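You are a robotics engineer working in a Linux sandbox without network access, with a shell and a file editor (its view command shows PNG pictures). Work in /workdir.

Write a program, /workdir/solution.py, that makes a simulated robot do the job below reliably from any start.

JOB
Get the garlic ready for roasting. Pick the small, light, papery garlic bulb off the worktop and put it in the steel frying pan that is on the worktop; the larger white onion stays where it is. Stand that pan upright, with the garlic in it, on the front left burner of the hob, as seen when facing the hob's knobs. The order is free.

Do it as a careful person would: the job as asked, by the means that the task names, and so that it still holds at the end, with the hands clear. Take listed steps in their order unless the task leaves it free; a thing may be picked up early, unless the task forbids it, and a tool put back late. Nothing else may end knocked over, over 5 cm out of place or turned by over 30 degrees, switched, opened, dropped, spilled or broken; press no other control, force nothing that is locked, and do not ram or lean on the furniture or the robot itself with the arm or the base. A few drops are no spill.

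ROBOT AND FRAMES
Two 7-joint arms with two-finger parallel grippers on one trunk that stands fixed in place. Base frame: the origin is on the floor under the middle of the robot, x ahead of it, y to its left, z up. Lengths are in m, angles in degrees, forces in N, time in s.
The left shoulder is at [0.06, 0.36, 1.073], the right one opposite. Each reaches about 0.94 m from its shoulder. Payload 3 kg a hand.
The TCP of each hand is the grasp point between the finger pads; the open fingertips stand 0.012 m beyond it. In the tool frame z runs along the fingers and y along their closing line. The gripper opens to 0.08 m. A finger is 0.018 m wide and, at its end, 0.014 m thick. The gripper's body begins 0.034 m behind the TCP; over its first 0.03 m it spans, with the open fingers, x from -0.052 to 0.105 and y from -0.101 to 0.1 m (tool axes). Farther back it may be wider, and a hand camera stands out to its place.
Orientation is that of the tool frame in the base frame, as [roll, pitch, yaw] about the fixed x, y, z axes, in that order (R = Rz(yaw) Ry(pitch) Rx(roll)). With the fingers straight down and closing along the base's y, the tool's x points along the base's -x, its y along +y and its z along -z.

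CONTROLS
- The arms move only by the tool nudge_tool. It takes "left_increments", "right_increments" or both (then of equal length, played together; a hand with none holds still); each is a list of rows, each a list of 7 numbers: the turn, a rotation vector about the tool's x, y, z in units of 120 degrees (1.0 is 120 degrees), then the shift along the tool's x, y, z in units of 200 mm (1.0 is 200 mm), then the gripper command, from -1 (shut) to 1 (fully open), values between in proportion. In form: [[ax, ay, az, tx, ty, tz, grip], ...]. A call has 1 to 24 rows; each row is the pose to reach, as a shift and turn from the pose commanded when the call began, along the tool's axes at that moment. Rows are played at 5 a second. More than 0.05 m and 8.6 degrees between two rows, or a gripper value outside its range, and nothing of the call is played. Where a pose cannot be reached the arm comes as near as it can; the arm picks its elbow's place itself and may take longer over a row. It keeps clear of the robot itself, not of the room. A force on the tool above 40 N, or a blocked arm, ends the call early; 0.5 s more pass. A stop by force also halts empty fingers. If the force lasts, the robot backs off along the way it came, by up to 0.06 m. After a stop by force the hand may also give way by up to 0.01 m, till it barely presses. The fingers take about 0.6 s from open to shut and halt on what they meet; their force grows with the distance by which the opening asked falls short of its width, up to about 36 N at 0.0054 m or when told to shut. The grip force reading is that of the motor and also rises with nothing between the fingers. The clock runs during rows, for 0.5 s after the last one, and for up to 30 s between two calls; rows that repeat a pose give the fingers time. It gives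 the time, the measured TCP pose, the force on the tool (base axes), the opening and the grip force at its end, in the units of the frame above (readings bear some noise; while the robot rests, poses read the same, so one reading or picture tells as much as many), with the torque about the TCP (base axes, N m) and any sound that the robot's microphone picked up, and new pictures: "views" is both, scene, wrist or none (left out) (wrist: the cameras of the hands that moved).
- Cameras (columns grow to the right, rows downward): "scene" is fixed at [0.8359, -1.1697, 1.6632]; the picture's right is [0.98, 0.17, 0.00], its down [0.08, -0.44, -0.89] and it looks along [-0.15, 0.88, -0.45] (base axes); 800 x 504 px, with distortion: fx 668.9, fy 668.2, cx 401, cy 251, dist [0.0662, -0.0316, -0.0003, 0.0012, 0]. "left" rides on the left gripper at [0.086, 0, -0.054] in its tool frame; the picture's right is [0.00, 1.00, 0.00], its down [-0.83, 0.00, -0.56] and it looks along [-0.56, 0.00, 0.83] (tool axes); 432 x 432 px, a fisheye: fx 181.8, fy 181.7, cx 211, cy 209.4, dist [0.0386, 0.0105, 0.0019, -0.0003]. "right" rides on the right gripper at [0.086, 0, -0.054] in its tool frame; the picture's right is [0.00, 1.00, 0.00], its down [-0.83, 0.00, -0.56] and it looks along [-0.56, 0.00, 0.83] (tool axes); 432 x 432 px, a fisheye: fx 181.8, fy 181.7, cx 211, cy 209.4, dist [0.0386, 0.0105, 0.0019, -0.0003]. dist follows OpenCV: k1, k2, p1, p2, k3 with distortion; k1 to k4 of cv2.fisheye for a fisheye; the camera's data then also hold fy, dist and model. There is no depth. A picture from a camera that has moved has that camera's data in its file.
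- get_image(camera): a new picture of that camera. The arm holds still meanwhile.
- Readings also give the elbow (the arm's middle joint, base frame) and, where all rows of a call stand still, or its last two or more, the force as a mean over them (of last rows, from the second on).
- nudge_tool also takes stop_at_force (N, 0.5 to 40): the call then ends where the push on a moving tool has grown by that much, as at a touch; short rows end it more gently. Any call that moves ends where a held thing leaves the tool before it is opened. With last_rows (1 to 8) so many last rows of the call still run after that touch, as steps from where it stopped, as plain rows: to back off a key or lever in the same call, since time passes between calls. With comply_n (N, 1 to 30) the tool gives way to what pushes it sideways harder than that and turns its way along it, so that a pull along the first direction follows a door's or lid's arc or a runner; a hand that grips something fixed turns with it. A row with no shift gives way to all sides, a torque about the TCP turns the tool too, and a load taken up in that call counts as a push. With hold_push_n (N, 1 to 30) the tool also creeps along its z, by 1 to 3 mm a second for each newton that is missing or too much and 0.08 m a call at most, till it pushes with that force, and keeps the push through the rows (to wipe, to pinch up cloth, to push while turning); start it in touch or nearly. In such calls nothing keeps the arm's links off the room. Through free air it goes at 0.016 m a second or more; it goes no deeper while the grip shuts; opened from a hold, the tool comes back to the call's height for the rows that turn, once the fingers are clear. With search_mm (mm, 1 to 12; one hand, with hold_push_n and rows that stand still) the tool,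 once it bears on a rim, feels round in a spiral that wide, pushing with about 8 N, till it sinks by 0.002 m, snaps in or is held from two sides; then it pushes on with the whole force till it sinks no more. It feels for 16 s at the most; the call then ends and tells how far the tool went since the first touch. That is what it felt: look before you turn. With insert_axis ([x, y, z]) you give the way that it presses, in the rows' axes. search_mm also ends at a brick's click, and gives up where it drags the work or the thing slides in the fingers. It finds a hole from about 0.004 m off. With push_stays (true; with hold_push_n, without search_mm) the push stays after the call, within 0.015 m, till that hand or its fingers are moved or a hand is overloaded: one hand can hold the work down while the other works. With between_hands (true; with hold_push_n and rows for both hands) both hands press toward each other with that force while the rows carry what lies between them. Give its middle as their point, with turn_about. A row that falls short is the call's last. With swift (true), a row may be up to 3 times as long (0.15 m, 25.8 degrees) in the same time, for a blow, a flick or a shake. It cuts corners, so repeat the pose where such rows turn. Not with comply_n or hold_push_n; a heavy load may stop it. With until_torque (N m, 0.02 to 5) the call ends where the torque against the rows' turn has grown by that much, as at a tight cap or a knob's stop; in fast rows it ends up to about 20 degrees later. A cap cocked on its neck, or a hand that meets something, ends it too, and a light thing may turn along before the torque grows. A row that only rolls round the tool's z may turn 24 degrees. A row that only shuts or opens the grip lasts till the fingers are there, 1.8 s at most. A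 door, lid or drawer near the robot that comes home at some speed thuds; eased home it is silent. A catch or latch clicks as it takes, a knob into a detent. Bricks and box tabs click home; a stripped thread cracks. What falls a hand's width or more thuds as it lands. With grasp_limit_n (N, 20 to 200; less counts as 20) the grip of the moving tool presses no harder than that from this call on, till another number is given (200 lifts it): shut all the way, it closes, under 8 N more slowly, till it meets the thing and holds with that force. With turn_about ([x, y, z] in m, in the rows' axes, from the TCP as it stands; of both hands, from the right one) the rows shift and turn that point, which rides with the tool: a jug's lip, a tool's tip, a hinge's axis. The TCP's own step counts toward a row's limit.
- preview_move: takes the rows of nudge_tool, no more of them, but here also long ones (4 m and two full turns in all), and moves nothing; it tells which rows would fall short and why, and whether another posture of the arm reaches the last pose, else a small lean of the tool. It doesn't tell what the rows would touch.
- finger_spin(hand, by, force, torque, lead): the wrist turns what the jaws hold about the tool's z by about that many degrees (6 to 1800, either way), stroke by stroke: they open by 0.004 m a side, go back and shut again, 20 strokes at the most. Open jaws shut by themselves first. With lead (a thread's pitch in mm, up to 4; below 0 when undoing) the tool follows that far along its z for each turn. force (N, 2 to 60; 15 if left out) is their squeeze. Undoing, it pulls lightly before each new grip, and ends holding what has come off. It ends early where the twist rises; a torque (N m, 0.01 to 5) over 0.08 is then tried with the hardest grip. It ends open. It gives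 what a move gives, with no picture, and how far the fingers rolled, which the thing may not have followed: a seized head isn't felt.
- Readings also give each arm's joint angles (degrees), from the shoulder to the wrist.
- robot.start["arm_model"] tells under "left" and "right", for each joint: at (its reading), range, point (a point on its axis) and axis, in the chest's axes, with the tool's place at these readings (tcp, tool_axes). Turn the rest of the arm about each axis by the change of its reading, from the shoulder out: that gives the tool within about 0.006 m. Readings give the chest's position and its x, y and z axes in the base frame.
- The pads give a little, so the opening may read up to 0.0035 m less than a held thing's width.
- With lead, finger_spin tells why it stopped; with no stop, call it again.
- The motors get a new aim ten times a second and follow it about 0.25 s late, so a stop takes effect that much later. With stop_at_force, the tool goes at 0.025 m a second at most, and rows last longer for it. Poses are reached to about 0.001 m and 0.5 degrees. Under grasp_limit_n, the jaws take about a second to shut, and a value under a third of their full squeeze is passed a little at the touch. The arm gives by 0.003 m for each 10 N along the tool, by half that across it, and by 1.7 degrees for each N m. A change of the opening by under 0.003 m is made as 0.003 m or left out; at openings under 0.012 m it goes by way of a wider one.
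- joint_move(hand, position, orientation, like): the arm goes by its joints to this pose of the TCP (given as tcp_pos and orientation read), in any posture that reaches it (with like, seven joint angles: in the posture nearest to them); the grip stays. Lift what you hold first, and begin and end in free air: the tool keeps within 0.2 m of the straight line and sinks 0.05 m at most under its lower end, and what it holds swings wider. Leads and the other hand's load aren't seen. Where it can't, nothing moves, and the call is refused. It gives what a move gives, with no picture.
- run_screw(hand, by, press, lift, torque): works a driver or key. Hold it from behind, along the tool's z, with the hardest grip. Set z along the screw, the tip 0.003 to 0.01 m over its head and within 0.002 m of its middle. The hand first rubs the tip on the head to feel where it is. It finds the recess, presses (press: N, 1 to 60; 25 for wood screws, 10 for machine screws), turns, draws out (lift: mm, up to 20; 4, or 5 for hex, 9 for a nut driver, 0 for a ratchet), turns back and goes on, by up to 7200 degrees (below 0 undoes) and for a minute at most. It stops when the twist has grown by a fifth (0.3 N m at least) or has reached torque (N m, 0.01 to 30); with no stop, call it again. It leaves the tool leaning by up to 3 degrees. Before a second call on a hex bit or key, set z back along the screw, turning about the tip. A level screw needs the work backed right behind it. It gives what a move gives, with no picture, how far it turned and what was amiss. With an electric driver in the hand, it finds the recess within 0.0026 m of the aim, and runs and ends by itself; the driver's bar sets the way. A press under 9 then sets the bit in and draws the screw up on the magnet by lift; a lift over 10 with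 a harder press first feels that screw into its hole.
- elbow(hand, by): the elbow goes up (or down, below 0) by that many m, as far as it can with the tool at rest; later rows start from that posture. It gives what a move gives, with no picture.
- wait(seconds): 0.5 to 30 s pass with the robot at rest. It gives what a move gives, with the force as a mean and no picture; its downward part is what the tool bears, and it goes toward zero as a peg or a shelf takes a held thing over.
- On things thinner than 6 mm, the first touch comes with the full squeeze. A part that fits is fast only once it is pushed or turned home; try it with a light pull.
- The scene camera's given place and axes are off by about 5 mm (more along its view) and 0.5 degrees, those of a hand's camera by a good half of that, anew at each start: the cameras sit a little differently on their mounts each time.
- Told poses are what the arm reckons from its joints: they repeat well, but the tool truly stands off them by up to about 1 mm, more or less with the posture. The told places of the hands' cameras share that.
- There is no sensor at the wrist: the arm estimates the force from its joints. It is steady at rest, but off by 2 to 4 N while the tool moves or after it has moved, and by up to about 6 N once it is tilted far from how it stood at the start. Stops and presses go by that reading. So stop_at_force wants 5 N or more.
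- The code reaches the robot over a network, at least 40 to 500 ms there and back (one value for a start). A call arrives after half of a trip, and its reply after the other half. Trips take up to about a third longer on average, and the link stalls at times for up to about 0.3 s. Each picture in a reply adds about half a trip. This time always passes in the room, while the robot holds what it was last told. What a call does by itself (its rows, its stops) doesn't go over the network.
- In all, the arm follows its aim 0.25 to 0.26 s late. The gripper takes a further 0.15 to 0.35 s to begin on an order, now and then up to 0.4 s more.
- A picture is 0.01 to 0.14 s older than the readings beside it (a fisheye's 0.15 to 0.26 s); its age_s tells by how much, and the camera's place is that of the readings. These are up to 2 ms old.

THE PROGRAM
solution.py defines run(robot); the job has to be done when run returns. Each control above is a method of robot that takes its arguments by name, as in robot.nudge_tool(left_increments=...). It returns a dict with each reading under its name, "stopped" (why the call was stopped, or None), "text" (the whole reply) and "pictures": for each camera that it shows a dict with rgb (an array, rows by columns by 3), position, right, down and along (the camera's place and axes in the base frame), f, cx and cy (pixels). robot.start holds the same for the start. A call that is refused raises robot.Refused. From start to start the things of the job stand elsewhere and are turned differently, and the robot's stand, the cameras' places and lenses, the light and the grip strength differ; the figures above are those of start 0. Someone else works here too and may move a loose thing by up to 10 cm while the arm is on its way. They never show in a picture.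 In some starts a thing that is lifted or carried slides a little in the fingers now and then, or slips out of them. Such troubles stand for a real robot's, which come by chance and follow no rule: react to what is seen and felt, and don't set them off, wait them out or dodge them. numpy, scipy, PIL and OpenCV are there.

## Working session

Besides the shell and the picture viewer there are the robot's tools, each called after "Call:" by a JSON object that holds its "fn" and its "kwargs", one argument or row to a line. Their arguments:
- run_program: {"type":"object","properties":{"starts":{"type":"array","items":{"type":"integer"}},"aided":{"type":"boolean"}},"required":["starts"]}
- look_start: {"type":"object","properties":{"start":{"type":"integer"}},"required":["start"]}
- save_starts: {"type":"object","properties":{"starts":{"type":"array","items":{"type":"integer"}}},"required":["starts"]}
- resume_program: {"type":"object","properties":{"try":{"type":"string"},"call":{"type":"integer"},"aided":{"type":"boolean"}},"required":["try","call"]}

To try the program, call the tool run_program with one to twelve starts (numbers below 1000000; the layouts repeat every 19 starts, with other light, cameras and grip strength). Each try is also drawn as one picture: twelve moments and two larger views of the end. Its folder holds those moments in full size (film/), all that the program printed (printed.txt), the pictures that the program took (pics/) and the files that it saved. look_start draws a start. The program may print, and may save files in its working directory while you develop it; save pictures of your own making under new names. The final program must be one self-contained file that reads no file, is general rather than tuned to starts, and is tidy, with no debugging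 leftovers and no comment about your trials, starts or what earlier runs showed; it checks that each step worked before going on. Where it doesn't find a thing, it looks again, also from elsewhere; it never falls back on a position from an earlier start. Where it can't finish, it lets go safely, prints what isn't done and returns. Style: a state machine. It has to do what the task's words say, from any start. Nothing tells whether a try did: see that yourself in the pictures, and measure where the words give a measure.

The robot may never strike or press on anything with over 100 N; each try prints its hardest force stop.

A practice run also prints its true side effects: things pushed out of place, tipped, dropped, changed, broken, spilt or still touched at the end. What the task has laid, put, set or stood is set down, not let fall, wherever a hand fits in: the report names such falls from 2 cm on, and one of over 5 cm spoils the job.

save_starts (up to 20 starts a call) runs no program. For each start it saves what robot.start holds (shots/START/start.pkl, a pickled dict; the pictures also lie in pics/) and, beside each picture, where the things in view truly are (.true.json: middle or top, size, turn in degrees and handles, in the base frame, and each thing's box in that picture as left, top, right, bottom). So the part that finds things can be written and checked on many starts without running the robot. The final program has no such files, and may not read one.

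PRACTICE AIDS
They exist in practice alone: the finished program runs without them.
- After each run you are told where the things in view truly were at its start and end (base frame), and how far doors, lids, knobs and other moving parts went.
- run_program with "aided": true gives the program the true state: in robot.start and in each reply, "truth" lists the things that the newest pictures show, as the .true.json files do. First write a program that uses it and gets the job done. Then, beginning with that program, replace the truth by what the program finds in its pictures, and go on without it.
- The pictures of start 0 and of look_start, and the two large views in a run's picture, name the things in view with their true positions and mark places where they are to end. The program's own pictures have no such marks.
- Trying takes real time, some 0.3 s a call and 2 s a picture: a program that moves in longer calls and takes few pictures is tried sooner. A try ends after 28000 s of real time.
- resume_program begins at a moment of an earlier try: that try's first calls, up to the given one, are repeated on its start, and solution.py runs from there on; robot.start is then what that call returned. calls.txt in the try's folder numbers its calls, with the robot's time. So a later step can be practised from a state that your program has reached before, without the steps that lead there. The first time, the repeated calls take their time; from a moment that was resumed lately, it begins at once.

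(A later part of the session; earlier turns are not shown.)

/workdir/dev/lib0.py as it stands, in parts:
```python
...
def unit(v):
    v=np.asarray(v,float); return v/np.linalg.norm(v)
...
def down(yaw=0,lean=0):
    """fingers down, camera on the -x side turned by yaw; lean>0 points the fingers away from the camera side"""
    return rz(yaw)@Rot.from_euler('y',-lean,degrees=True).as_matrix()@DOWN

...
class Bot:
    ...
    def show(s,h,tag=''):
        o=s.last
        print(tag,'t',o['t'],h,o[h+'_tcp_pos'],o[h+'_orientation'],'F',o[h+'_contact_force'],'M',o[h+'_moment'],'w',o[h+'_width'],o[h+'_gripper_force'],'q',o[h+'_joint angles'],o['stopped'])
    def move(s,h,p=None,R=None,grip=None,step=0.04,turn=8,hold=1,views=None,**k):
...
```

View /tmp/w.jpg

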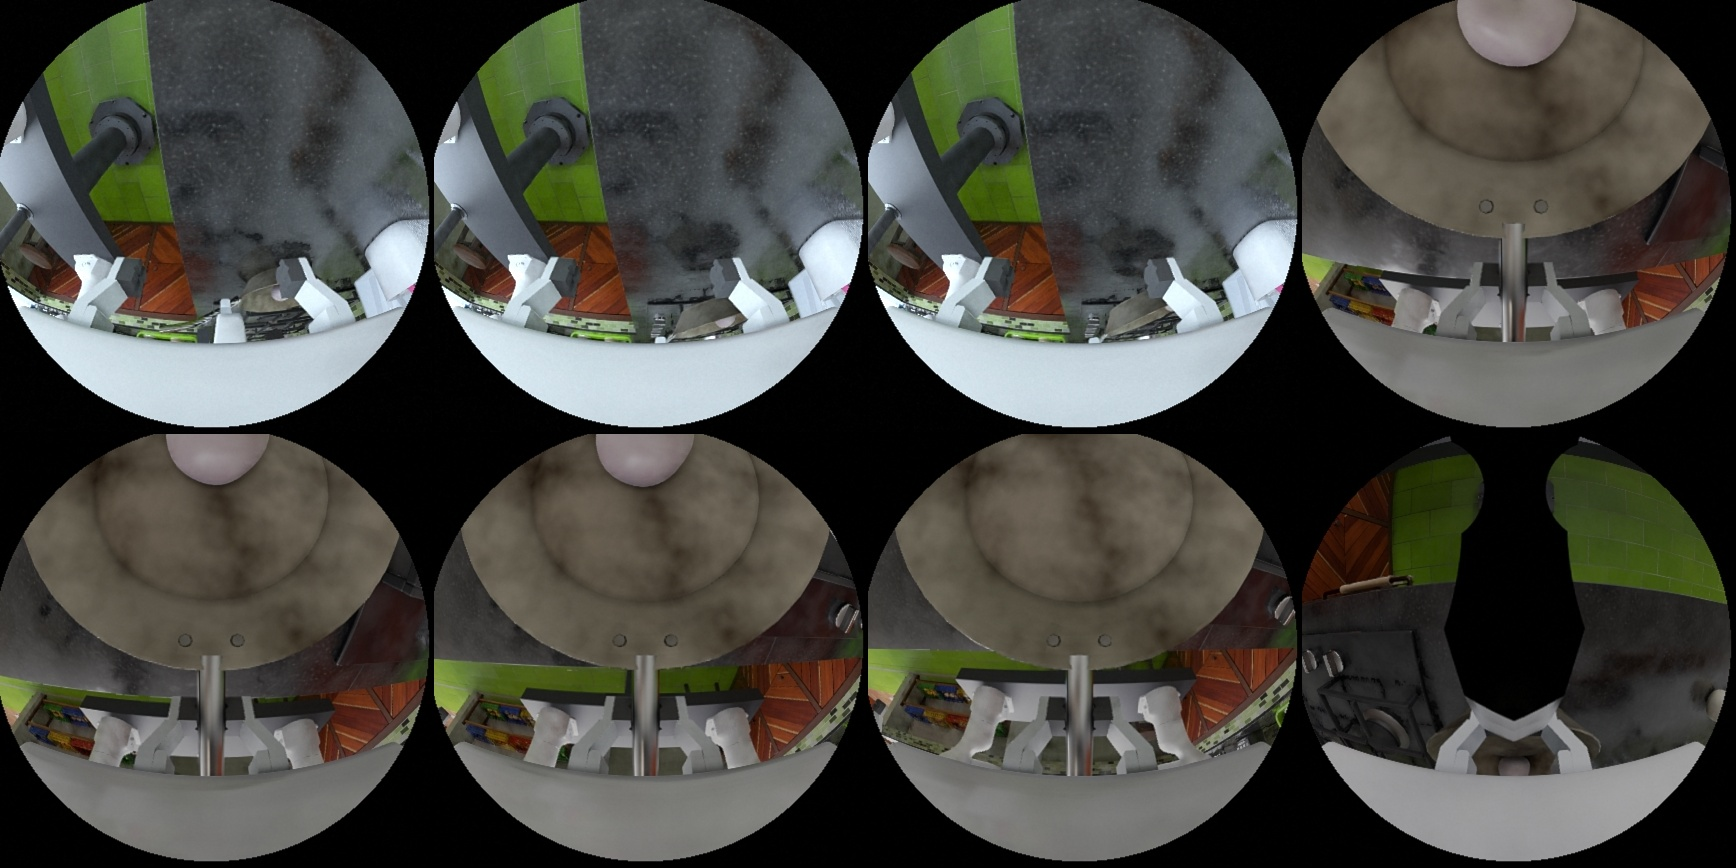

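```bash
cd /workdir/dev; cat > exp4.py <<'E'
def tp(o):
    for t in o['truth']:
        if t['name'] in('steel frying pan',): print('     ',t['name'],t['centre'],t['yaw'],t['tilt'],t['foot_top_z'])
def run(robot):
    b=Bot(robot); h='right'
    c=np.array([0.729,-0.019,0]); u=np.array([-1.,0,0])
    b.move(h,[0.55,-0.15,1.2],down(90))
    ax=unit(u*np.cos(np.radians(34))+[0,0,np.sin(np.radians(34))])
    p=c+0.122*u+[0,0,0.994]
    for k,roll in enumerate([0,15,30]):
        R=Rot.from_rotvec(ax*np.radians(roll)).as_matrix()@down(180,-6)
        print('roll',roll,R[:,2])
        b.move(h,p+[0,0,0.05],R,grip=0.0)
        if k==0:
            o=robot.preview_move(right_increments=[[0,0,-0.3,0,0,0,0],[0,0,-0.6,0,0,0,0],[0,0,-0.7,0,0,0,0],[0,0,0,1.5,0,0,0],[0,0,0,0,0,0,0]]); print({a:c for a,c in o.items() if a!='truth'})
        b.move(h,p,R,step=0.01); b.show(h)
        o=b.move(h,grip=-1,hold=4,views='wrist'); b.show(h); tp(o)
        o=b.move(h,p+[0,0,0.05],R,step=0.01,hold=3,views='both'); b.show(h); tp(o)
        o=b.move(h,p+[0,0,0.0],R,step=0.005,stop_at_force=12,views='wrist'); b.show(h); tp(o)
        o=b.move(h,grip=0,hold=3); b.show(h)
        o=b.move(h,p+[0,0,0.05],views='wrist'); tp(o)
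E
cat lib0.py exp4.py > ../solution.py
```

```text
(no output)
```

Call:
{"fn": "resume_program", "kwargs": {
  "try": "002_start3",
  "call": 18,
  "aided": true
}}

```text
start 3: the program ran to its end; ended at 89 s after 23 calls; force stops 0; side effects: none; picture: runs/005_start3/film.png
truly, at the start (base frame, m): garlic middle [0.717, 0.313, 0.959], turned -126.0 degrees; steel frying pan middle [0.654, -0.02, 0.996], turned 180.0 degrees; front left burner top [0.775, -0.26, 0.99], turned 180.0 degrees; front left burner knob middle [0.63, -0.31, 0.96], turned to 0.0 degrees (shut 0.0, open 160.0); back left burner knob middle [0.63, -0.395, 0.96], turned to 0.0 degrees (shut 0.0, open 160.0); middle burner knob middle [0.63, -0.48, 0.96], turned to 0.0 degrees (shut 0.0, open 160.0); front right burner knob middle [0.63, -0.565, 0.96], turned to 0.0 degrees (shut 0.0, open 160.0); left hob grate middle [0.867, -0.263, 0.97], turned -90.0 degrees
truly, at the end (base frame, m): garlic middle [0.733, -0.02, 0.966], turned -156.0 degrees; steel frying pan middle [0.655, -0.019, 0.996], turned 180.0 degrees; front left burner top [0.775, -0.26, 0.99], turned 180.0 degrees; front left burner knob middle [0.63, -0.31, 0.96], turned to 0.0 degrees (shut 0.0, open 160.0); left hob grate middle [0.867, -0.263, 0.97], turned -90.0 degrees; fork middle [0.949, 0.103, 1.026], turned 180.0 degrees; spoon middle [0.948, 0.135, 1.022], turned 180.0 degrees; back left burner knob middle [0.63, -0.395, 0.96], turned to 0.0 degrees (shut 0.0, open 160.0); onion middle [0.74, 0.43, 0.97], turned 180.0 degrees; cutlery caddy middle [1.005, 0.12, 0.997], turned 180.0 degrees; spoon middle [1.019, 0.117, 1.02], turned -179.0 degrees; turner middle [1.029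, -0.07, 1.095], turned 180.0 degrees; fork middle [1.019, 0.088, 1.027], turned 180.0 degrees
truly, parts that move: front left burner knob turns from 0 (shut) to 160 (open) degrees: 0 at the start, 0 to 0 on the way, 0 at the end; back left burner knob turns from 0 (shut) to 160 (open) degrees: 0 at the start, 0 to 0 on the way, 0 at the end; middle burner knob turns from 0 (shut) to 160 (open) degrees: 0 at the start, 0 to 0 on the way, 0 at the end; front right burner knob turns from 0 (shut) to 160 (open) degrees: 0 at the start, 0 to 0 on the way, 0 at the end
 -6.0, 0.0] F [0.2, -0.3, 0.2] M [0.2, 0.03, -0.25] w 0.0398 0.0 q [21.8, 18.9, 11.8, 106.6, -9.4, 50.3, -141.4] None
      steel frying pan [0.654, -0.018, 0.996] 180.0 0 [0.94, 1.051]
roll 15 [ 0.1191247  -0.19826689 -0.97288208]
 t 64.3 right [0.6068, -0.0194, 0.9933] [167.4, -4.6, 9.9] F [1.9, 0.5, 1.2] M [0.0, 0.2, -0.14] w 0.0398 0.1 q [26.7, 21.8, 9.5, 100.8, -19.5, 60.5, -143.7] None
 t 66.3 right [0.6066, -0.0192, 0.9931] [167.4, -4.5, 9.9] F [2.6, 1.1, 0.3] M [-0.04, 0.16, -0.19] w 0.0149 36.7 q [26.7, 21.9, 9.5, 100.7, -19.3, 60.7, -143.8] None
      steel frying pan [0.654, -0.018, 0.996] -180.0 0 [0.94, 1.051]
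 t 68.9 right [0.6066, -0.019, 1.044] [167.7, -5.1, 9.9] F [-1.4, 1.3, -8.4] M [-0.17, 0.33, -0.21] w 0.0149 37.0 q [26.3, 18.7, 10.3, 98.0, -18.2, 65.7, -145.4] None
      steel frying pan [0.654, -0.018, 1.047] -180.0 1 [0.989, 1.104]
 t 72.1 right [0.6072, -0.0188, 0.9935] [167.7, -5.2, 9.4] F [-0.6, 1.1, -5.8] M [-0.06, 0.51, -0.18] w 0.0149 36.9 q [26.2, 21.7, 10.0, 101.2, -19.8, 59.9, -142.9] None
      steel frying pan [0.654, -0.019, 0.996] 180.0 1 [0.938, 1.054]
 t 74.0 right [0.6074, -0.0195, 0.9943] [167.7, -5.2, 9.4] F [0.0, 2.6, 0.3] M [-0.24, 0.05, -0.32] w 0.0398 0.0 q [26.1, 21.6, 10.1, 101.2, -19.7, 59.9, -143.0] None
      steel frying pan [0.654, -0.018, 0.996] 180.0 0 [0.94, 1.051]
roll 30 [ 0.16191871 -0.38302222 -0.90943736]
 t 78.4 right [0.607, -0.0189, 0.9943] [155.4, -1.6, 18.7] F [-1.4, 2.3, 1.2] M [-0.2, -0.29, -0.19] w 0.0398 0.0 q [29.4, 25.2, 10.3, 95.7, -29.8, 70.0, -146.3] None
 t 80.4 right [0.6069, -0.0187, 0.9944] [155.2, -1.6, 18.7] F [-1.6, 2.3, 0.6] M [-0.19, -0.24, -0.14] w 0.0149 36.8 q [29.5, 25.2, 10.2, 95.7, -30.0, 70.0, -146.2] None
      steel frying pan [0.654, -0.019, 0.996] 180.0 0 [0.94, 1.051]
 t 82.8 right [0.6064, -0.0199, 1.043] [155.8, -2.3, 18.8] F [0.4, 0.1, -7.4] M [0.06, 0.58, -0.21] w 0.0149 36.8 q [29.0, 21.8, 10.9, 93.8, -28.6, 73.8, -148.5] None
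      steel frying pan [0.654, -0.02, 1.045] 180.0 1 [0.986, 1.103]
 t 85.8 right [0.6066, -0.019, 0.9942] [155.4, -2.1, 18.8] F [-0.8, 1.6, -3.7] M [-0.06, 0.35, -0.17] w 0.0149 36.9 q [29.0, 24.9, 10.7, 96.3, -30.4, 69.3, -145.8] None
      steel frying pan [0.654, -0.019, 0.996] 180.0 0 [0.938, 1.053]
 t 87.5 right [0.6071, -0.0184, 0.9948] [155.5, -1.9, 18.8] F [0.9, 1.8, 1.7] M [-0.19, 0.0, -0.26] w 0.0398 0.2 q [29.0, 25.0, 10.8, 95.9, -30.2, 69.7, -146.1] None
      steel frying pan [0.655, -0.019, 0.996] 180.0 0 [0.94, 1.051]
```

```bash
cd /workdir/dev; head -n 22 ../runs/005_start3/printed.txt | cut -c1-1200
```

```text
roll 0 [ 1.04528463e-01 -1.28010448e-17 -9.94521895e-01]
{'stopped': None, 'text': 'right hand would fall short: row 4, 5 (row 4: the arm is stretched; short by 0.121 m and 33.0 degrees; another posture of the arm reaches the last pose)', 'right hand would fall short': 'row 4, 5 (row 4: the arm is stretched; short by 0.121 m and 33.0 degrees; another posture of the arm reaches the last pose)', 'pictures': {}}
 t 50.4 right [0.6077, -0.0188, 0.9943] [-179.7, -6.0, -0.2] F [0.1, 2.2, -0.4] M [-0.15, -0.03, -0.1] w 0.04 0.1 q [22.1, 18.7, 11.3, 106.9, -8.6, 49.8, -141.8] None
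 t 52.5 right [0.6076, -0.019, 0.9944] [-179.8, -6.0, -0.3] F [-2.0, 2.0, -1.4] M [-0.47, -0.35, -0.24] w 0.0149 36.9 q [22.2, 18.7, 11.2, 106.8, -8.7, 50.0, -141.6] None
      steel frying pan [0.654, -0.019, 0.996] 180.0 0 [0.94, 1.051]
 t 54.8 right [0.6064, -0.0192, 1.0436] [-179.8, -6.0, -0.1] F [-1.9, 0.4, -7.2] M [0.06, 0.34, -0.19] w 0.0149 36.9 q [21.7, 15.5, 12.0, 103.9, -7.6, 56.1, -142.8] None
      steel frying pan [0.653, -0.019, 1.044] 180.0 1 [0.985, 1.103]
 t 57.8 right [0.6073, -0.0184, 0.9951] [-180.0, -6.7, 0.0] F [-0.1, 0.0, -2.8] M [0.22, -0.16, -0.12] w 0.0149 37.0 q [21.9, 18.5, 11.8, 107.2, -9.7, 49.4, -141.1] None
      steel frying pan [0.654, -0.018, 0.996] 180.0 0 [0.94, 1.053]
 t 59.7 right [0.6076, -0.0183, 0.9942] [179.8, -6.0, 0.0] F [0.2, -0.3, 0.2] M [0.2, 0.03, -0.25] w 0.0398 0.0 q [21.8, 18.9, 11.8, 106.6, -9.4, 50.3, -141.4] None
      steel frying pan [0.654, -0.018, 0.996] 180.0 0 [0.94, 1.051]
roll 15 [ 0.1191247  -0.19826689 -0.97288208]
 t 64.3 right [0.6068, -0.0194, 0.9933] [167.4, -4.6, 9.9] F [1.9, 0.5, 1.2] M [0.0, 0.2, -0.14] w 0.0398 0.1 q [26.7, 21.8, 9.5, 100.8, -19.5, 60.5, -143.7] None
 t 66.3 right [0.6066, -0.0192, 0.9931] [167.4, -4.5, 9.9] F [2.6, 1.1, 0.3] M [-0.04, 0.16, -0.19] w 0.0149 36.7 q [26.7, 21.9, 9.5, 100.7, -19.3, 60.7, -143.8] None
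      steel frying pan [0.654, -0.018, 0.996] -180.0 0 [0.94, 1.051]
 t 68.9 right [0.6066, -0.019, 1.044] [167.7, -5.1, 9.9] F [-1.4, 1.3, -8.4] M [-0.17, 0.33, -0.21] w 0.0149 37.0 q [26.3, 18.7, 10.3, 98.0, -18.2, 65.7, -145.4] None
      steel frying pan [0.654, -0.018, 1.047] -180.0 1 [0.989, 1.104]
 t 72.1 right [0.6072, -0.0188, 0.9935] [167.7, -5.2, 9.4] F [-0.6, 1.1, -5.8] M [-0.06, 0.51, -0.18] w 0.0149 36.9 q [26.2, 21.7, 10.0, 101.2, -19.8, 59.9, -142.9] None
      steel frying pan [0.654, -0.019, 0.996] 180.0 1 [0.938, 1.054]
 t 74.0 right [0.6074, -0.0195, 0.9943] [167.7, -5.2, 9.4] F [0.0, 2.6, 0.3] M [-0.24, 0.05, -0.32] w 0.0398 0.0 q [26.1, 21.6, 10.1, 101.2, -19.7, 59.9, -143.0] None
      steel frying pan [0.654, -0.018, 0.996] 180.0 0 [0.94, 1.051]
roll 30 [ 0.16191871 -0.38302222 -0.90943736]
```

```bash
cd /workdir/dev; cat > exp5.py <<'E'
import json
def run(robot):
    b=Bot(robot); log=[]
    T={t['name']:t for t in robot.start['truth']}
    def shot(h,tag):
        o=robot.get_image(camera=h)
        p=o['pictures'][h]
        log.append(dict(tag=tag,hand=h,position=list(map(float,p['position'])),truth=o.get('truth'),keys=[k for k in o],tcp=b.last[h+'_tcp_pos'],ori=b.last[h+'_orientation'],width=b.last[h+'_width']))
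        for t in o.get('truth') or []: T[t['name']]=t
    b.move('left',[0.62,0.22,1.22],down(0,12)); b.move('right',[0.62,-0.22,1.22],down(0,12))
    shot('left','survey'); shot('right','survey')
    bu=np.array(T['front left burner']['top'])
    b.move('right',bu+[-0.05,-0.02,0.15],down(0,8)); shot('right','hob')
    b.move('left',np.array(T['garlic']['centre'])+[0,0,0.10],down(0,5)); shot('left','garlic')
    pan=T['steel frying pan']; a=np.radians(pan['yaw']); u=np.array([np.cos(a),np.sin(a),0]); c=np.array(pan['centre'])-0.075*u; c[2]=0.94
    b.move('right',[0.55,-0.35,1.25],down())
    b.move('left',c+[-0.06,0.10,0.19],down(-35,10)); shot('left','pan')
    json.dump(log,open('log.json','w'))
E
cat lib0.py exp5.py > ../solution.py
```

```text
(no output)
```

Call:
{"fn": "run_program", "kwargs": {
  "starts": [19,20,21,23,24,25,26,28,31,32],
  "aided": true
}}

```text
start 19: the program ran to its end; ended at 14 s after 11 calls; force stops 0; side effects: none; picture: runs/006_start19/film.png
truly, at the start (base frame, m): garlic middle [0.693, 0.426, 0.959], turned 142.0 degrees; steel frying pan middle [0.685, 0.066, 0.996], turned -134.0 degrees; front left burner top [0.775, -0.36, 0.99], turned -180.0 degrees
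truly, at the end (base frame, m): garlic middle [0.693, 0.426, 0.959], turned 142.0 degrees; steel frying pan middle [0.685, 0.066, 0.996], turned -134.0 degrees; front left burner top [0.775, -0.36, 0.99], turned -180.0 degrees; front left burner knob middle [0.63, -0.41, 0.96], turned to 0.0 degrees (shut 0.0, open 160.0); back left burner knob middle [0.63, -0.495, 0.96], turned to 0.0 degrees (shut 0.0, open 160.0); onion middle [0.74, 0.517, 0.97], turned -180.0 degrees; spoon middle [0.948, 0.035, 1.022], turned -180.0 degrees; fork middle [0.949, 0.003, 1.026], turned -180.0 degrees; middle burner knob middle [0.63, -0.58, 0.96], turned to 0.0 degrees (shut 0.0, open 160.0); fork middle [1.019, 0.048, 1.027], turned -180.0 degrees; spoon middle [1.019, 0.018, 1.02], turned -179.0 degrees; cutlery caddy middle [1.005, 0.02, 0.997], turned -180.0 degrees; blender jar middle [1.059, 0.331, 1.071], turned -130.0 degrees; left hob grate middle [0.868, -0.362, 0.97], turned -90.0 degrees; blender rotor middle [1.075, 0.35, 1.139], turned to -0.0 degrees (shut 0.0, open 360.0); fork middle [1.019, -0.012, 1.027], turned 180.0 degrees
truly, parts that move: front left burner knob turns from 0 (shut) to 160 (open) degrees: 0 at the start, 0 to 0 on the way, 0 at the end; back left burner knob turns from 0 (shut) to 160 (open) degrees: 0 at the start, 0 to 0 on the way, 0 at the end; middle burner knob turns from 0 (shut) to 160 (open) degrees: 0 at the start, 0 to 0 on the way, 0 at the end; front right burner knob turns from 0 (shut) to 160 (open) degrees: 0 at the start, 0 to 0 on the way, 0 at the end; back right burner knob turns from 0 (shut) to 160 (open) degrees: 0 at the start, 0 to 0 on the way, 0 at the end; blender rotor turns from 0 (shut) to 360 (open) degrees: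 -0 at the start, -0 to -0 on the way, -0 at the end

start 20: the program ran to its end; ended at 13 s after 11 calls; force stops 0; side effects: none; picture: runs/006_start20/film.png
truly, at the start (base frame, m): garlic middle [0.772, 0.377, 0.959], turned -107.0 degrees; steel frying pan middle [0.708, 0.162, 0.996], turned 175.0 degrees; front left burner top [0.825, -0.31, 0.99], turned -180.0 degrees
truly, at the end (base frame, m): garlic middle [0.772, 0.377, 0.959], turned -107.0 degrees; steel frying pan middle [0.708, 0.162, 0.996], turned 175.0 degrees; front left burner top [0.825, -0.31, 0.99], turned -180.0 degrees; front left burner knob middle [0.68, -0.36, 0.96], turned to 0.0 degrees (shut 0.0, open 160.0); onion middle [0.79, 0.535, 0.97], turned -180.0 degrees; back left burner knob middle [0.68, -0.445, 0.96], turned to 0.0 degrees (shut 0.0, open 160.0); spoon middle [0.998, 0.085, 1.022], turned -180.0 degrees; fork middle [0.999, 0.053, 1.026], turned -180.0 degrees; middle burner knob middle [0.68, -0.53, 0.96], turned to 0.0 degrees (shut 0.0, open 160.0); green rag middle [0.675, 0.31, 0.744], its own corners [[0.706, 0.393, 0.756], [0.701, 0.391, 0.757], [0.703, 0.389, 0.757], [0.708, 0.389, 0.757]], 26% lying open; fork middle [1.069, 0.098, 1.027], turned -180.0 degrees; spoon middle [1.069, 0.068, 1.02], turned -179.0 degrees; cutlery caddy middle [1.055, 0.07, 0.997], turned -180.0 degrees; front right burner knob middle [0.68, -0.615, 0.96], turned to 0.0 degrees (shut 0.0, open 160.0); blender jar middle [1.109, 0.381, 1.071], turned -130.0 degrees; fork middle [1.069, 0.038, 1.027], turned 180.0 degrees
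truly, parts that move: front left burner knob turns from 0 (shut) to 160 (open) degrees: 0 at the start, 0 to 0 on the way, 0 at the end; back left burner knob turns from 0 (shut) to 160 (open) degrees: 0 at the start, 0 to 0 on the way, 0 at the end; middle burner knob turns from 0 (shut) to 160 (open) degrees: 0 at the start, 0 to 0 on the way, 0 at the end; front right burner knob turns from 0 (shut) to 160 (open) degrees: 0 at the start, 0 to 0 on the way, 0 at the end; back right burner knob turns from 0 (shut) to 160 (open) degrees: 0 at the start, 0 to 0 on the way, 0 at the end; blender rotor turns from 0 (shut) to 360 (open) degrees: -0 at the start, -0 to -0 on the way, -0 at the end

start 21: the program ran to its end; ended at 17 s after 11 calls; force stops 0; side effects: none; picture: runs/006_start21/film.png
truly, at the start (base frame, m): garlic middle [0.757, 0.297, 0.959], turned 91.0 degrees; steel frying pan middle [0.716, 0.047, 0.996], turned 129.0 degrees; front left burner top [0.825, -0.31, 0.99], turned 180.0 degrees
truly, at the end (base frame, m): garlic middle [0.757, 0.297, 0.959], turned 91.0 degrees; steel frying pan middle [0.716, 0.047, 0.996], turned 129.0 degrees; front left burner top [0.825, -0.31, 0.99], turned 180.0 degrees; spoon middle [0.998, 0.085, 1.022], turned 180.0 degrees; front left burner knob middle [0.68, -0.36, 0.96], turned to 0.0 degrees (shut 0.0, open 160.0); fork middle [0.999, 0.053, 1.026], turned 180.0 degrees; back left burner knob middle [0.68, -0.445, 0.96], turned to 0.0 degrees (shut 0.0, open 160.0); middle burner knob middle [0.68, -0.53, 0.96], turned to 0.0 degrees (shut 0.0, open 160.0); spoon middle [1.069, 0.067, 1.02], turned -179.0 degrees; bin bag roll middle [0.638, 0.01, 0.765],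 turned 180.0 degrees; cutlery caddy middle [1.055, 0.07, 0.997], turned 180.0 degrees; fork middle [1.069, 0.097, 1.027], turned 180.0 degrees; fork middle [1.069, 0.038, 1.027], turned 180.0 degrees; front right burner knob middle [0.68, -0.615, 0.96], turned to 0.0 degrees (shut 0.0, open 160.0); turner middle [1.079, -0.12, 1.095], turned 180.0 degrees; green rag middle [0.675, 0.31, 0.744], its own corners [[0.707, 0.393, 0.756], [0.701, 0.391, 0.757], [0.703, 0.389, 0.757], [0.708, 0.388, 0.757]], 26% lying open
truly, parts that move: front left burner knob turns from 0 (shut) to 160 (open) degrees: 0 at the start, 0 to 0 on the way, 0 at the end; back left burner knob turns from 0 (shut) to 160 (open) degrees: 0 at the start, 0 to 0 on the way, 0 at the end; middle burner knob turns from 0 (shut) to 160 (open) degrees: 0 at the start, 0 to 0 on the way, 0 at the end; front right burner knob turns from 0 (shut) to 160 (open) degrees: 0 at the start, 0 to 0 on the way, 0 at the end; back right burner knob turns from 0 (shut) to 160 (open) degrees: 0 at the start, 0 to 0 on the way, 0 at the end

start 23: the program ran to its end; ended at 16 s after 11 calls; force stops 0; side effects: none; picture: runs/006_start23/film.png
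truly, at the start (base frame, m): garlic middle [0.82, 0.282, 0.959], turned -61.0 degrees; steel frying pan middle [0.794, 0.039, 0.996], turned 119.0 degrees; front left burner top [0.875, -0.31, 0.99], turned 180.0 degrees; front left burner knob middle [0.73, -0.36, 0.96], turned to 0.0 degrees (shut 0.0, open 160.0); back left burner knob middle [0.73, -0.445, 0.96], turned to 0.0 degrees (shut 0.0, open 160.0); middle burner knob middle [0.73, -0.53, 0.96], turned to 0.0 degrees (shut 0.0, open 160.0)
truly, at the end (base frame, m): garlic middle [0.82, 0.282, 0.959], turned -61.0 degrees; steel frying pan middle [0.794, 0.039, 0.996], turned 119.0 degrees; front left burner top [0.875, -0.31, 0.99], turned 180.0 degrees; spoon middle [1.048, 0.085, 1.022], turned 180.0 degrees; fork middle [1.049, 0.053, 1.026], turned 180.0 degrees; front left burner knob middle [0.73, -0.36, 0.96], turned to 0.0 degrees (shut 0.0, open 160.0); back left burner knob middle [0.73, -0.445, 0.96], turned to 0.0 degrees (shut 0.0, open 160.0); spoon middle [1.119, 0.067, 1.02], turned -179.0 degrees; cutlery caddy middle [1.105, 0.07, 0.997], turned 180.0 degrees; fork middle [1.119, 0.097, 1.027], turned 180.0 degrees; fork middle [1.119, 0.038, 1.027], turned 180.0 degrees; bin bag roll middle [0.688, 0.01, 0.765], turned 180.0 degrees; middle burner knob middle [0.73, -0.53, 0.96], turned to 0.0 degrees (shut 0.0, open 160.0); turner middle [1.129, -0.12, 1.095], turned 180.0 degrees; onion middle [0.84, 0.452, 0.97], turned 180.0 degrees; front right burner knob middle [0.73, -0.615, 0.96], turned to 0.0 degrees (shut 0.0, open 160.0)
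truly, parts that move: front left burner knob turns from 0 (shut) to 160 (open) degrees: 0 at the start, 0 to 0 on the way, 0 at the end; back left burner knob turns from 0 (shut) to 160 (open) degrees: 0 at the start, 0 to 0 on the way, 0 at the end; middle burner knob turns from 0 (shut) to 160 (open) degrees: 0 at the start, 0 to 0 on the way, 0 at the end; front right burner knob turns from 0 (shut) to 160 (open) degrees: 0 at the start, 0 to 0 on the way, 0 at the end; back right burner knob turns from 0 (shut) to 160 (open) degrees: 0 at the start, 0 to 0 on the way, 0 at the end; blender rotor turns from 0 (shut) to 360 (open) degrees: -0 at the start, -0 to -0 on the way, -0 at the end

start 24: the program ran to its end; ended at 15 s after 11 calls; force stops 0; side effects: none; picture: runs/006_start24/film.png
truly, at the start (base frame, m): garlic middle [0.739, 0.481, 0.959], turned 112.0 degrees; steel frying pan middle [0.734, 0.16, 0.996], turned 134.0 degrees; front left burner top [0.825, -0.26, 0.99], turned 180.0 degrees; front left burner knob middle [0.68, -0.31, 0.96], turned to 0.0 degrees (shut 0.0, open 160.0)
truly, at the end (base frame, m): garlic middle [0.739, 0.481, 0.959], turned 112.0 degrees; steel frying pan middle [0.734, 0.16, 0.996], turned 134.0 degrees; front left burner top [0.825, -0.26, 0.99], turned 180.0 degrees; spoon middle [0.998, 0.135, 1.022], turned 180.0 degrees; fork middle [0.999, 0.103, 1.026], turned 180.0 degrees; front left burner knob middle [0.68, -0.31, 0.96], turned to 0.0 degrees (shut 0.0, open 160.0); back left burner knob middle [0.68, -0.395, 0.96], turned to 0.0 degrees (shut 0.0, open 160.0); middle burner knob middle [0.68, -0.48, 0.96], turned to 0.0 degrees (shut 0.0, open 160.0); spoon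 middle [1.069, 0.117, 1.02], turned -179.0 degrees; fork middle [1.069, 0.147, 1.027], turned 180.0 degrees; cutlery caddy middle [1.055, 0.12, 0.997], turned 180.0 degrees; fork middle [1.069, 0.088, 1.027], turned 180.0 degrees; front right burner knob middle [0.68, -0.565, 0.96], turned to 0.0 degrees (shut 0.0, open 160.0); green rag middle [0.675, 0.36, 0.744], its own corners [[0.707, 0.443, 0.756], [0.701, 0.441, 0.757], [0.703, 0.439, 0.757], [0.708, 0.438, 0.757]], 26% lying open; onion middle [0.79, 0.596, 0.97], turned 180.0 degrees; back right burner knob middle [0.68, -0.65, 0.96], turned to 0.0 degrees (shut 0.0, open 160.0)
truly, parts that move: front left burner knob turns from 0 (shut) to 160 (open) degrees: 0 at the start, 0 to 0 on the way, 0 at the end; back left burner knob turns from 0 (shut) to 160 (open) degrees: 0 at the start, 0 to 0 on the way, 0 at the end; middle burner knob turns from 0 (shut) to 160 (open) degrees: 0 at the start, 0 to 0 on the way, 0 at the end; front right burner knob turns from 0 (shut) to 160 (open) degrees: 0 at the start, 0 to 0 on the way, 0 at the end; back right burner knob turns from 0 (shut) to 160 (open) degrees: 0 at the start, 0 to 0 on the way, 0 at the end

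start 25: the program ran to its end; ended at 11 s after 11 calls; force stops 0; side effects: none; picture: runs/006_start25/film.png
truly, at the start (base frame, m): garlic middle [0.713, 0.3, 0.959], turned 19.0 degrees; steel frying pan middle [0.7, 0.068, 0.996], turned -94.0 degrees; front left burner top [0.775, -0.31, 0.99], turned 180.0 degrees; front left burner knob middle [0.63, -0.36, 0.96], turned to 0.0 degrees (shut 0.0, open 160.0); back left burner knob middle [0.63, -0.445, 0.96], turned to 0.0 degrees (shut 0.0, open 160.0)
truly, at the end (base frame, m): garlic middle [0.713, 0.3, 0.959], turned 19.0 degrees; steel frying pan middle [0.7, 0.068, 0.996], turned -94.0 degrees; front left burner top [0.775, -0.31, 0.99], turned 180.0 degrees; front left burner knob middle [0.63, -0.36, 0.96], turned to 0.0 degrees (shut 0.0, open 160.0); back left burner knob middle [0.63, -0.445, 0.96], turned to 0.0 degrees (shut 0.0, open 160.0); onion middle [0.74, 0.537, 0.97], turned 180.0 degrees; middle burner knob middle [0.63, -0.53, 0.96], turned to 0.0 degrees (shut 0.0, open 160.0); spoon middle [0.948, 0.085, 1.022], turned 180.0 degrees; fork middle [0.949, 0.053, 1.026], turned 180.0 degrees; front right burner knob middle [0.63, -0.615, 0.96], turned to 0.0 degrees (shut 0.0, open 160.0); fork middle [1.019, 0.097, 1.027], turned 180.0 degrees; left hob grate middle [0.867, -0.313, 0.97], turned -90.0 degrees; spoon middle [1.019, 0.067, 1.02], turned -179.0 degrees; cutlery caddy middle [1.005, 0.07, 0.997], turned 180.0 degrees; fork middle [1.019, 0.038, 1.027], turned 180.0 degrees
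truly, parts that move: front left burner knob turns from 0 (shut) to 160 (open) degrees: 0 at the start, 0 to 0 on the way, 0 at the end; back left burner knob turns from 0 (shut) to 160 (open) degrees: 0 at the start, 0 to 0 on the way, 0 at the end; middle burner knob turns from 0 (shut) to 160 (open) degrees: 0 at the start, 0 to 0 on the way, 0 at the end; front right burner knob turns from 0 (shut) to 160 (open) degrees: 0 at the start, 0 to 0 on the way, 0 at the end; back right burner knob turns from 0 (shut) to 160 (open) degrees: 0 at the start, 0 to 0 on the way, 0 at the end

start 26: the program ran to its end; ended at 13 s after 11 calls; force stops 0; side effects: none; picture: runs/006_start26/film.png
truly, at the start (base frame, m): garlic middle [0.689, 0.32, 0.959], turned 154.0 degrees; steel frying pan middle [0.698, 0.005, 0.996], turned -51.0 degrees; front left burner top [0.775, -0.31, 0.99], turned -180.0 degrees
truly, at the end (base frame, m): garlic middle [0.689, 0.32, 0.959], turned 154.0 degrees; steel frying pan middle [0.698, 0.005, 0.996], turned -51.0 degrees; front left burner top [0.775, -0.31, 0.99], turned -180.0 degrees; front left burner knob middle [0.63, -0.36, 0.96], turned to 0.0 degrees (shut 0.0, open 160.0); back left burner knob middle [0.63, -0.445, 0.96], turned to 0.0 degrees (shut 0.0, open 160.0); middle burner knob middle [0.63, -0.53, 0.96], turned to 0.0 degrees (shut 0.0, open 160.0); spoon middle [0.948, 0.085, 1.022], turned -180.0 degrees; fork middle [0.949, 0.053, 1.026], turned -180.0 degrees; front right burner knob middle [0.63, -0.615, 0.96], turned to 0.0 degrees (shut 0.0, open 160.0); left hob grate middle [0.868, -0.312, 0.97], turned -90.0 degrees; spoon middle [1.019, 0.068, 1.02], turned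 -179.0 degrees; cutlery caddy middle [1.005, 0.07, 0.997], turned -180.0 degrees
truly, parts that move: front left burner knob turns from 0 (shut) to 160 (open) degrees: 0 at the start, 0 to 0 on the way, 0 at the end; back left burner knob turns from 0 (shut) to 160 (open) degrees: 0 at the start, 0 to 0 on the way, 0 at the end; middle burner knob turns from 0 (shut) to 160 (open) degrees: 0 at the start, 0 to 0 on the way, 0 at the end; front right burner knob turns from 0 (shut) to 160 (open) degrees: 0 at the start, 0 to 0 on the way, 0 at the end; back right burner knob turns from 0 (shut) to 160 (open) degrees: 0 at the start, 0 to 0 on the way, 0 at the end; blender rotor turns from 0 (shut) to 360 (open) degrees: -0 at the start, -0 to -0 on the way, -0 at the end

start 28: the program ran to its end; ended at 13 s after 11 calls; force stops 0; side effects: none; picture: runs/006_start28/film.png
truly, at the start (base frame, m): garlic middle [0.761, 0.265, 0.959], turned 12.0 degrees; steel frying pan middle [0.704, -0.108, 0.996], turned 180.0 degrees; front left burner top [0.825, -0.36, 0.99], turned -180.0 degrees; front left burner knob middle [0.68, -0.41, 0.96], turned to 0.0 degrees (shut 0.0, open 160.0)
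truly, at the end (base frame, m): garlic middle [0.761, 0.265, 0.959], turned 12.0 degrees; steel frying pan middle [0.704, -0.108, 0.996], turned 180.0 degrees; front left burner top [0.825, -0.36, 0.99], turned -180.0 degrees; fork middle [0.999, 0.003, 1.026], turned -180.0 degrees; spoon middle [0.998, 0.035, 1.022], turned -180.0 degrees; front left burner knob middle [0.68, -0.41, 0.96], turned to 0.0 degrees (shut 0.0, open 160.0); back left burner knob middle [0.68, -0.495, 0.96], turned to 0.0 degrees (shut 0.0, open 160.0); spoon middle [1.069, 0.018, 1.02], turned -179.0 degrees; cutlery caddy middle [1.055, 0.02, 0.997], turned -180.0 degrees; fork middle [1.069, -0.012, 1.027], turned 180.0 degrees; fork middle [1.069, 0.048, 1.027], turned -180.0 degrees; turner middle [1.079, -0.17, 1.095], turned -180.0 degrees; onion middle [0.79, 0.342, 0.97], turned -180.0 degrees; middle burner knob middle [0.68, -0.58, 0.96], turned to 0.0 degrees (shut 0.0, open 160.0); left hob grate middle [0.918, -0.362, 0.97], turned -90.0 degrees; utensil tub middle [1.12, -0.15, 1.047], turned 180.0 degrees
truly, parts that move: front left burner knob turns from 0 (shut) to 160 (open) degrees: 0 at the start, 0 to 0 on the way, 0 at the end; back left burner knob turns from 0 (shut) to 160 (open) degrees: 0 at the start, 0 to 0 on the way, 0 at the end; middle burner knob turns from 0 (shut) to 160 (open) degrees: 0 at the start, 0 to 0 on the way, 0 at the end; front right burner knob turns from 0 (shut) to 160 (open) degrees: 0 at the start, 0 to 0 on the way, 0 at the end; back right burner knob turns from 0 (shut) to 160 (open) degrees: 0 at the start, 0 to 0 on the way, 0 at the end; oven temperature knob turns from 0 (shut) to 210 (open) degrees: 0 at the start, 0 to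 0 on the way, 0 at the end

start 31: the program ran to its end; ended at 14 s after 11 calls; force stops 0; side effects: none; picture: runs/006_start31/film.png
truly, at the start (base frame, m): garlic middle [0.739, 0.117, 0.959], turned 149.0 degrees; steel frying pan middle [0.704, -0.133, 0.996], turned 180.0 degrees; front left burner top [0.825, -0.36, 0.99], turned -180.0 degrees; front left burner knob middle [0.68, -0.41, 0.96], turned to 0.0 degrees (shut 0.0, open 160.0); onion middle [0.79, 0.317, 0.97], turned -180.0 degrees
truly, at the end (base frame, m): garlic middle [0.739, 0.117, 0.959], turned 149.0 degrees; steel frying pan middle [0.704, -0.133, 0.996], turned 180.0 degrees; front left burner top [0.825, -0.36, 0.99], turned -180.0 degrees; fork middle [0.999, 0.003, 1.026], turned -180.0 degrees; spoon middle [0.998, 0.035, 1.022], turned -180.0 degrees; front left burner knob middle [0.68, -0.41, 0.96], turned to 0.0 degrees (shut 0.0, open 160.0); back left burner knob middle [0.68, -0.495, 0.96], turned to 0.0 degrees (shut 0.0, open 160.0); spoon middle [1.069, 0.018, 1.02], turned -179.0 degrees; cutlery caddy middle [1.055, 0.02, 0.997], turned -180.0 degrees; fork middle [1.069, -0.012, 1.027], turned 180.0 degrees; turner middle [1.079, -0.17, 1.095], turned -180.0 degrees; fork middle [1.069, 0.048, 1.027], turned -180.0 degrees; onion middle [0.79, 0.317, 0.97], turned -180.0 degrees; middle burner knob middle [0.68, -0.58, 0.96], turned to 0.0 degrees (shut 0.0, open 160.0); left hob grate middle [0.918, -0.362, 0.97], turned -90.0 degrees; utensil tub middle [1.12, -0.15, 1.047], turned 180.0 degrees
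truly, parts that move: front left burner knob turns from 0 (shut) to 160 (open) degrees: 0 at the start, 0 to 0 on the way, 0 at the end; back left burner knob turns from 0 (shut) to 160 (open) degrees: 0 at the start, 0 to 0 on the way, 0 at the end; middle burner knob turns from 0 (shut) to 160 (open) degrees: 0 at the start, 0 to 0 on the way, 0 at the end; front right burner knob turns from 0 (shut) to 160 (open) degrees: 0 at the start, 0 to 0 on the way, 0 at the end; back right burner knob turns from 0 (shut) to 160 (open) degrees: 0 at the start, 0 to 0 on the way, 0 at the end

start 32: the program ran to its end; ended at 15 s after 11 calls; force stops 0; side effects: none; picture: runs/006_start32/film.png
truly, at the start (base frame, m): garlic middle [0.67, 0.137, 0.959], turned -140.0 degrees; steel frying pan middle [0.687, -0.094, 0.996], turned -21.0 degrees; front left burner top [0.775, -0.36, 0.99], turned -180.0 degrees; onion middle [0.74, 0.359, 0.97], turned -180.0 degrees; front left burner knob middle [0.63, -0.41, 0.96], turned to 0.0 degrees (shut 0.0, open 160.0); back left burner knob middle [0.63, -0.495, 0.96], turned to 0.0 degrees (shut 0.0, open 160.0)
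truly, at the end (base frame, m): garlic middle [0.67, 0.137, 0.959], turned -140.0 degrees; steel frying pan middle [0.687, -0.094, 0.996], turned -21.0 degrees; front left burner top [0.775, -0.36, 0.99], turned -180.0 degrees; front left burner knob middle [0.63, -0.41, 0.96], turned to 0.0 degrees (shut 0.0, open 160.0); back left burner knob middle [0.63, -0.495, 0.96], turned to 0.0 degrees (shut 0.0, open 160.0); middle burner knob middle [0.63, -0.58, 0.96], turned to 0.0 degrees (shut 0.0, open 160.0); onion middle [0.74, 0.359, 0.97], turned -180.0 degrees; spoon middle [0.948, 0.035, 1.022], turned -180.0 degrees; fork middle [0.949, 0.003, 1.026], turned -180.0 degrees; left hob grate middle [0.868, -0.362, 0.97], turned -90.0 degrees; front right burner knob middle [0.63, -0.665, 0.96], turned to 0.0 degrees (shut 0.0, open 160.0)
truly, parts that move: front left burner knob turns from 0 (shut) to 160 (open) degrees: 0 at the start, 0 to 0 on the way, 0 at the end; back left burner knob turns from 0 (shut) to 160 (open) degrees: 0 at the start, 0 to 0 on the way, 0 at the end; middle burner knob turns from 0 (shut) to 160 (open) degrees: 0 at the start, 0 to 0 on the way, 0 at the end; front right burner knob turns from 0 (shut) to 160 (open) degrees: 0 at the start, 0 to 0 on the way, 0 at the end; back right burner knob turns from 0 (shut) to 160 (open) degrees: 0 at the start, 0 to 0 on the way, 0 at the end
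```

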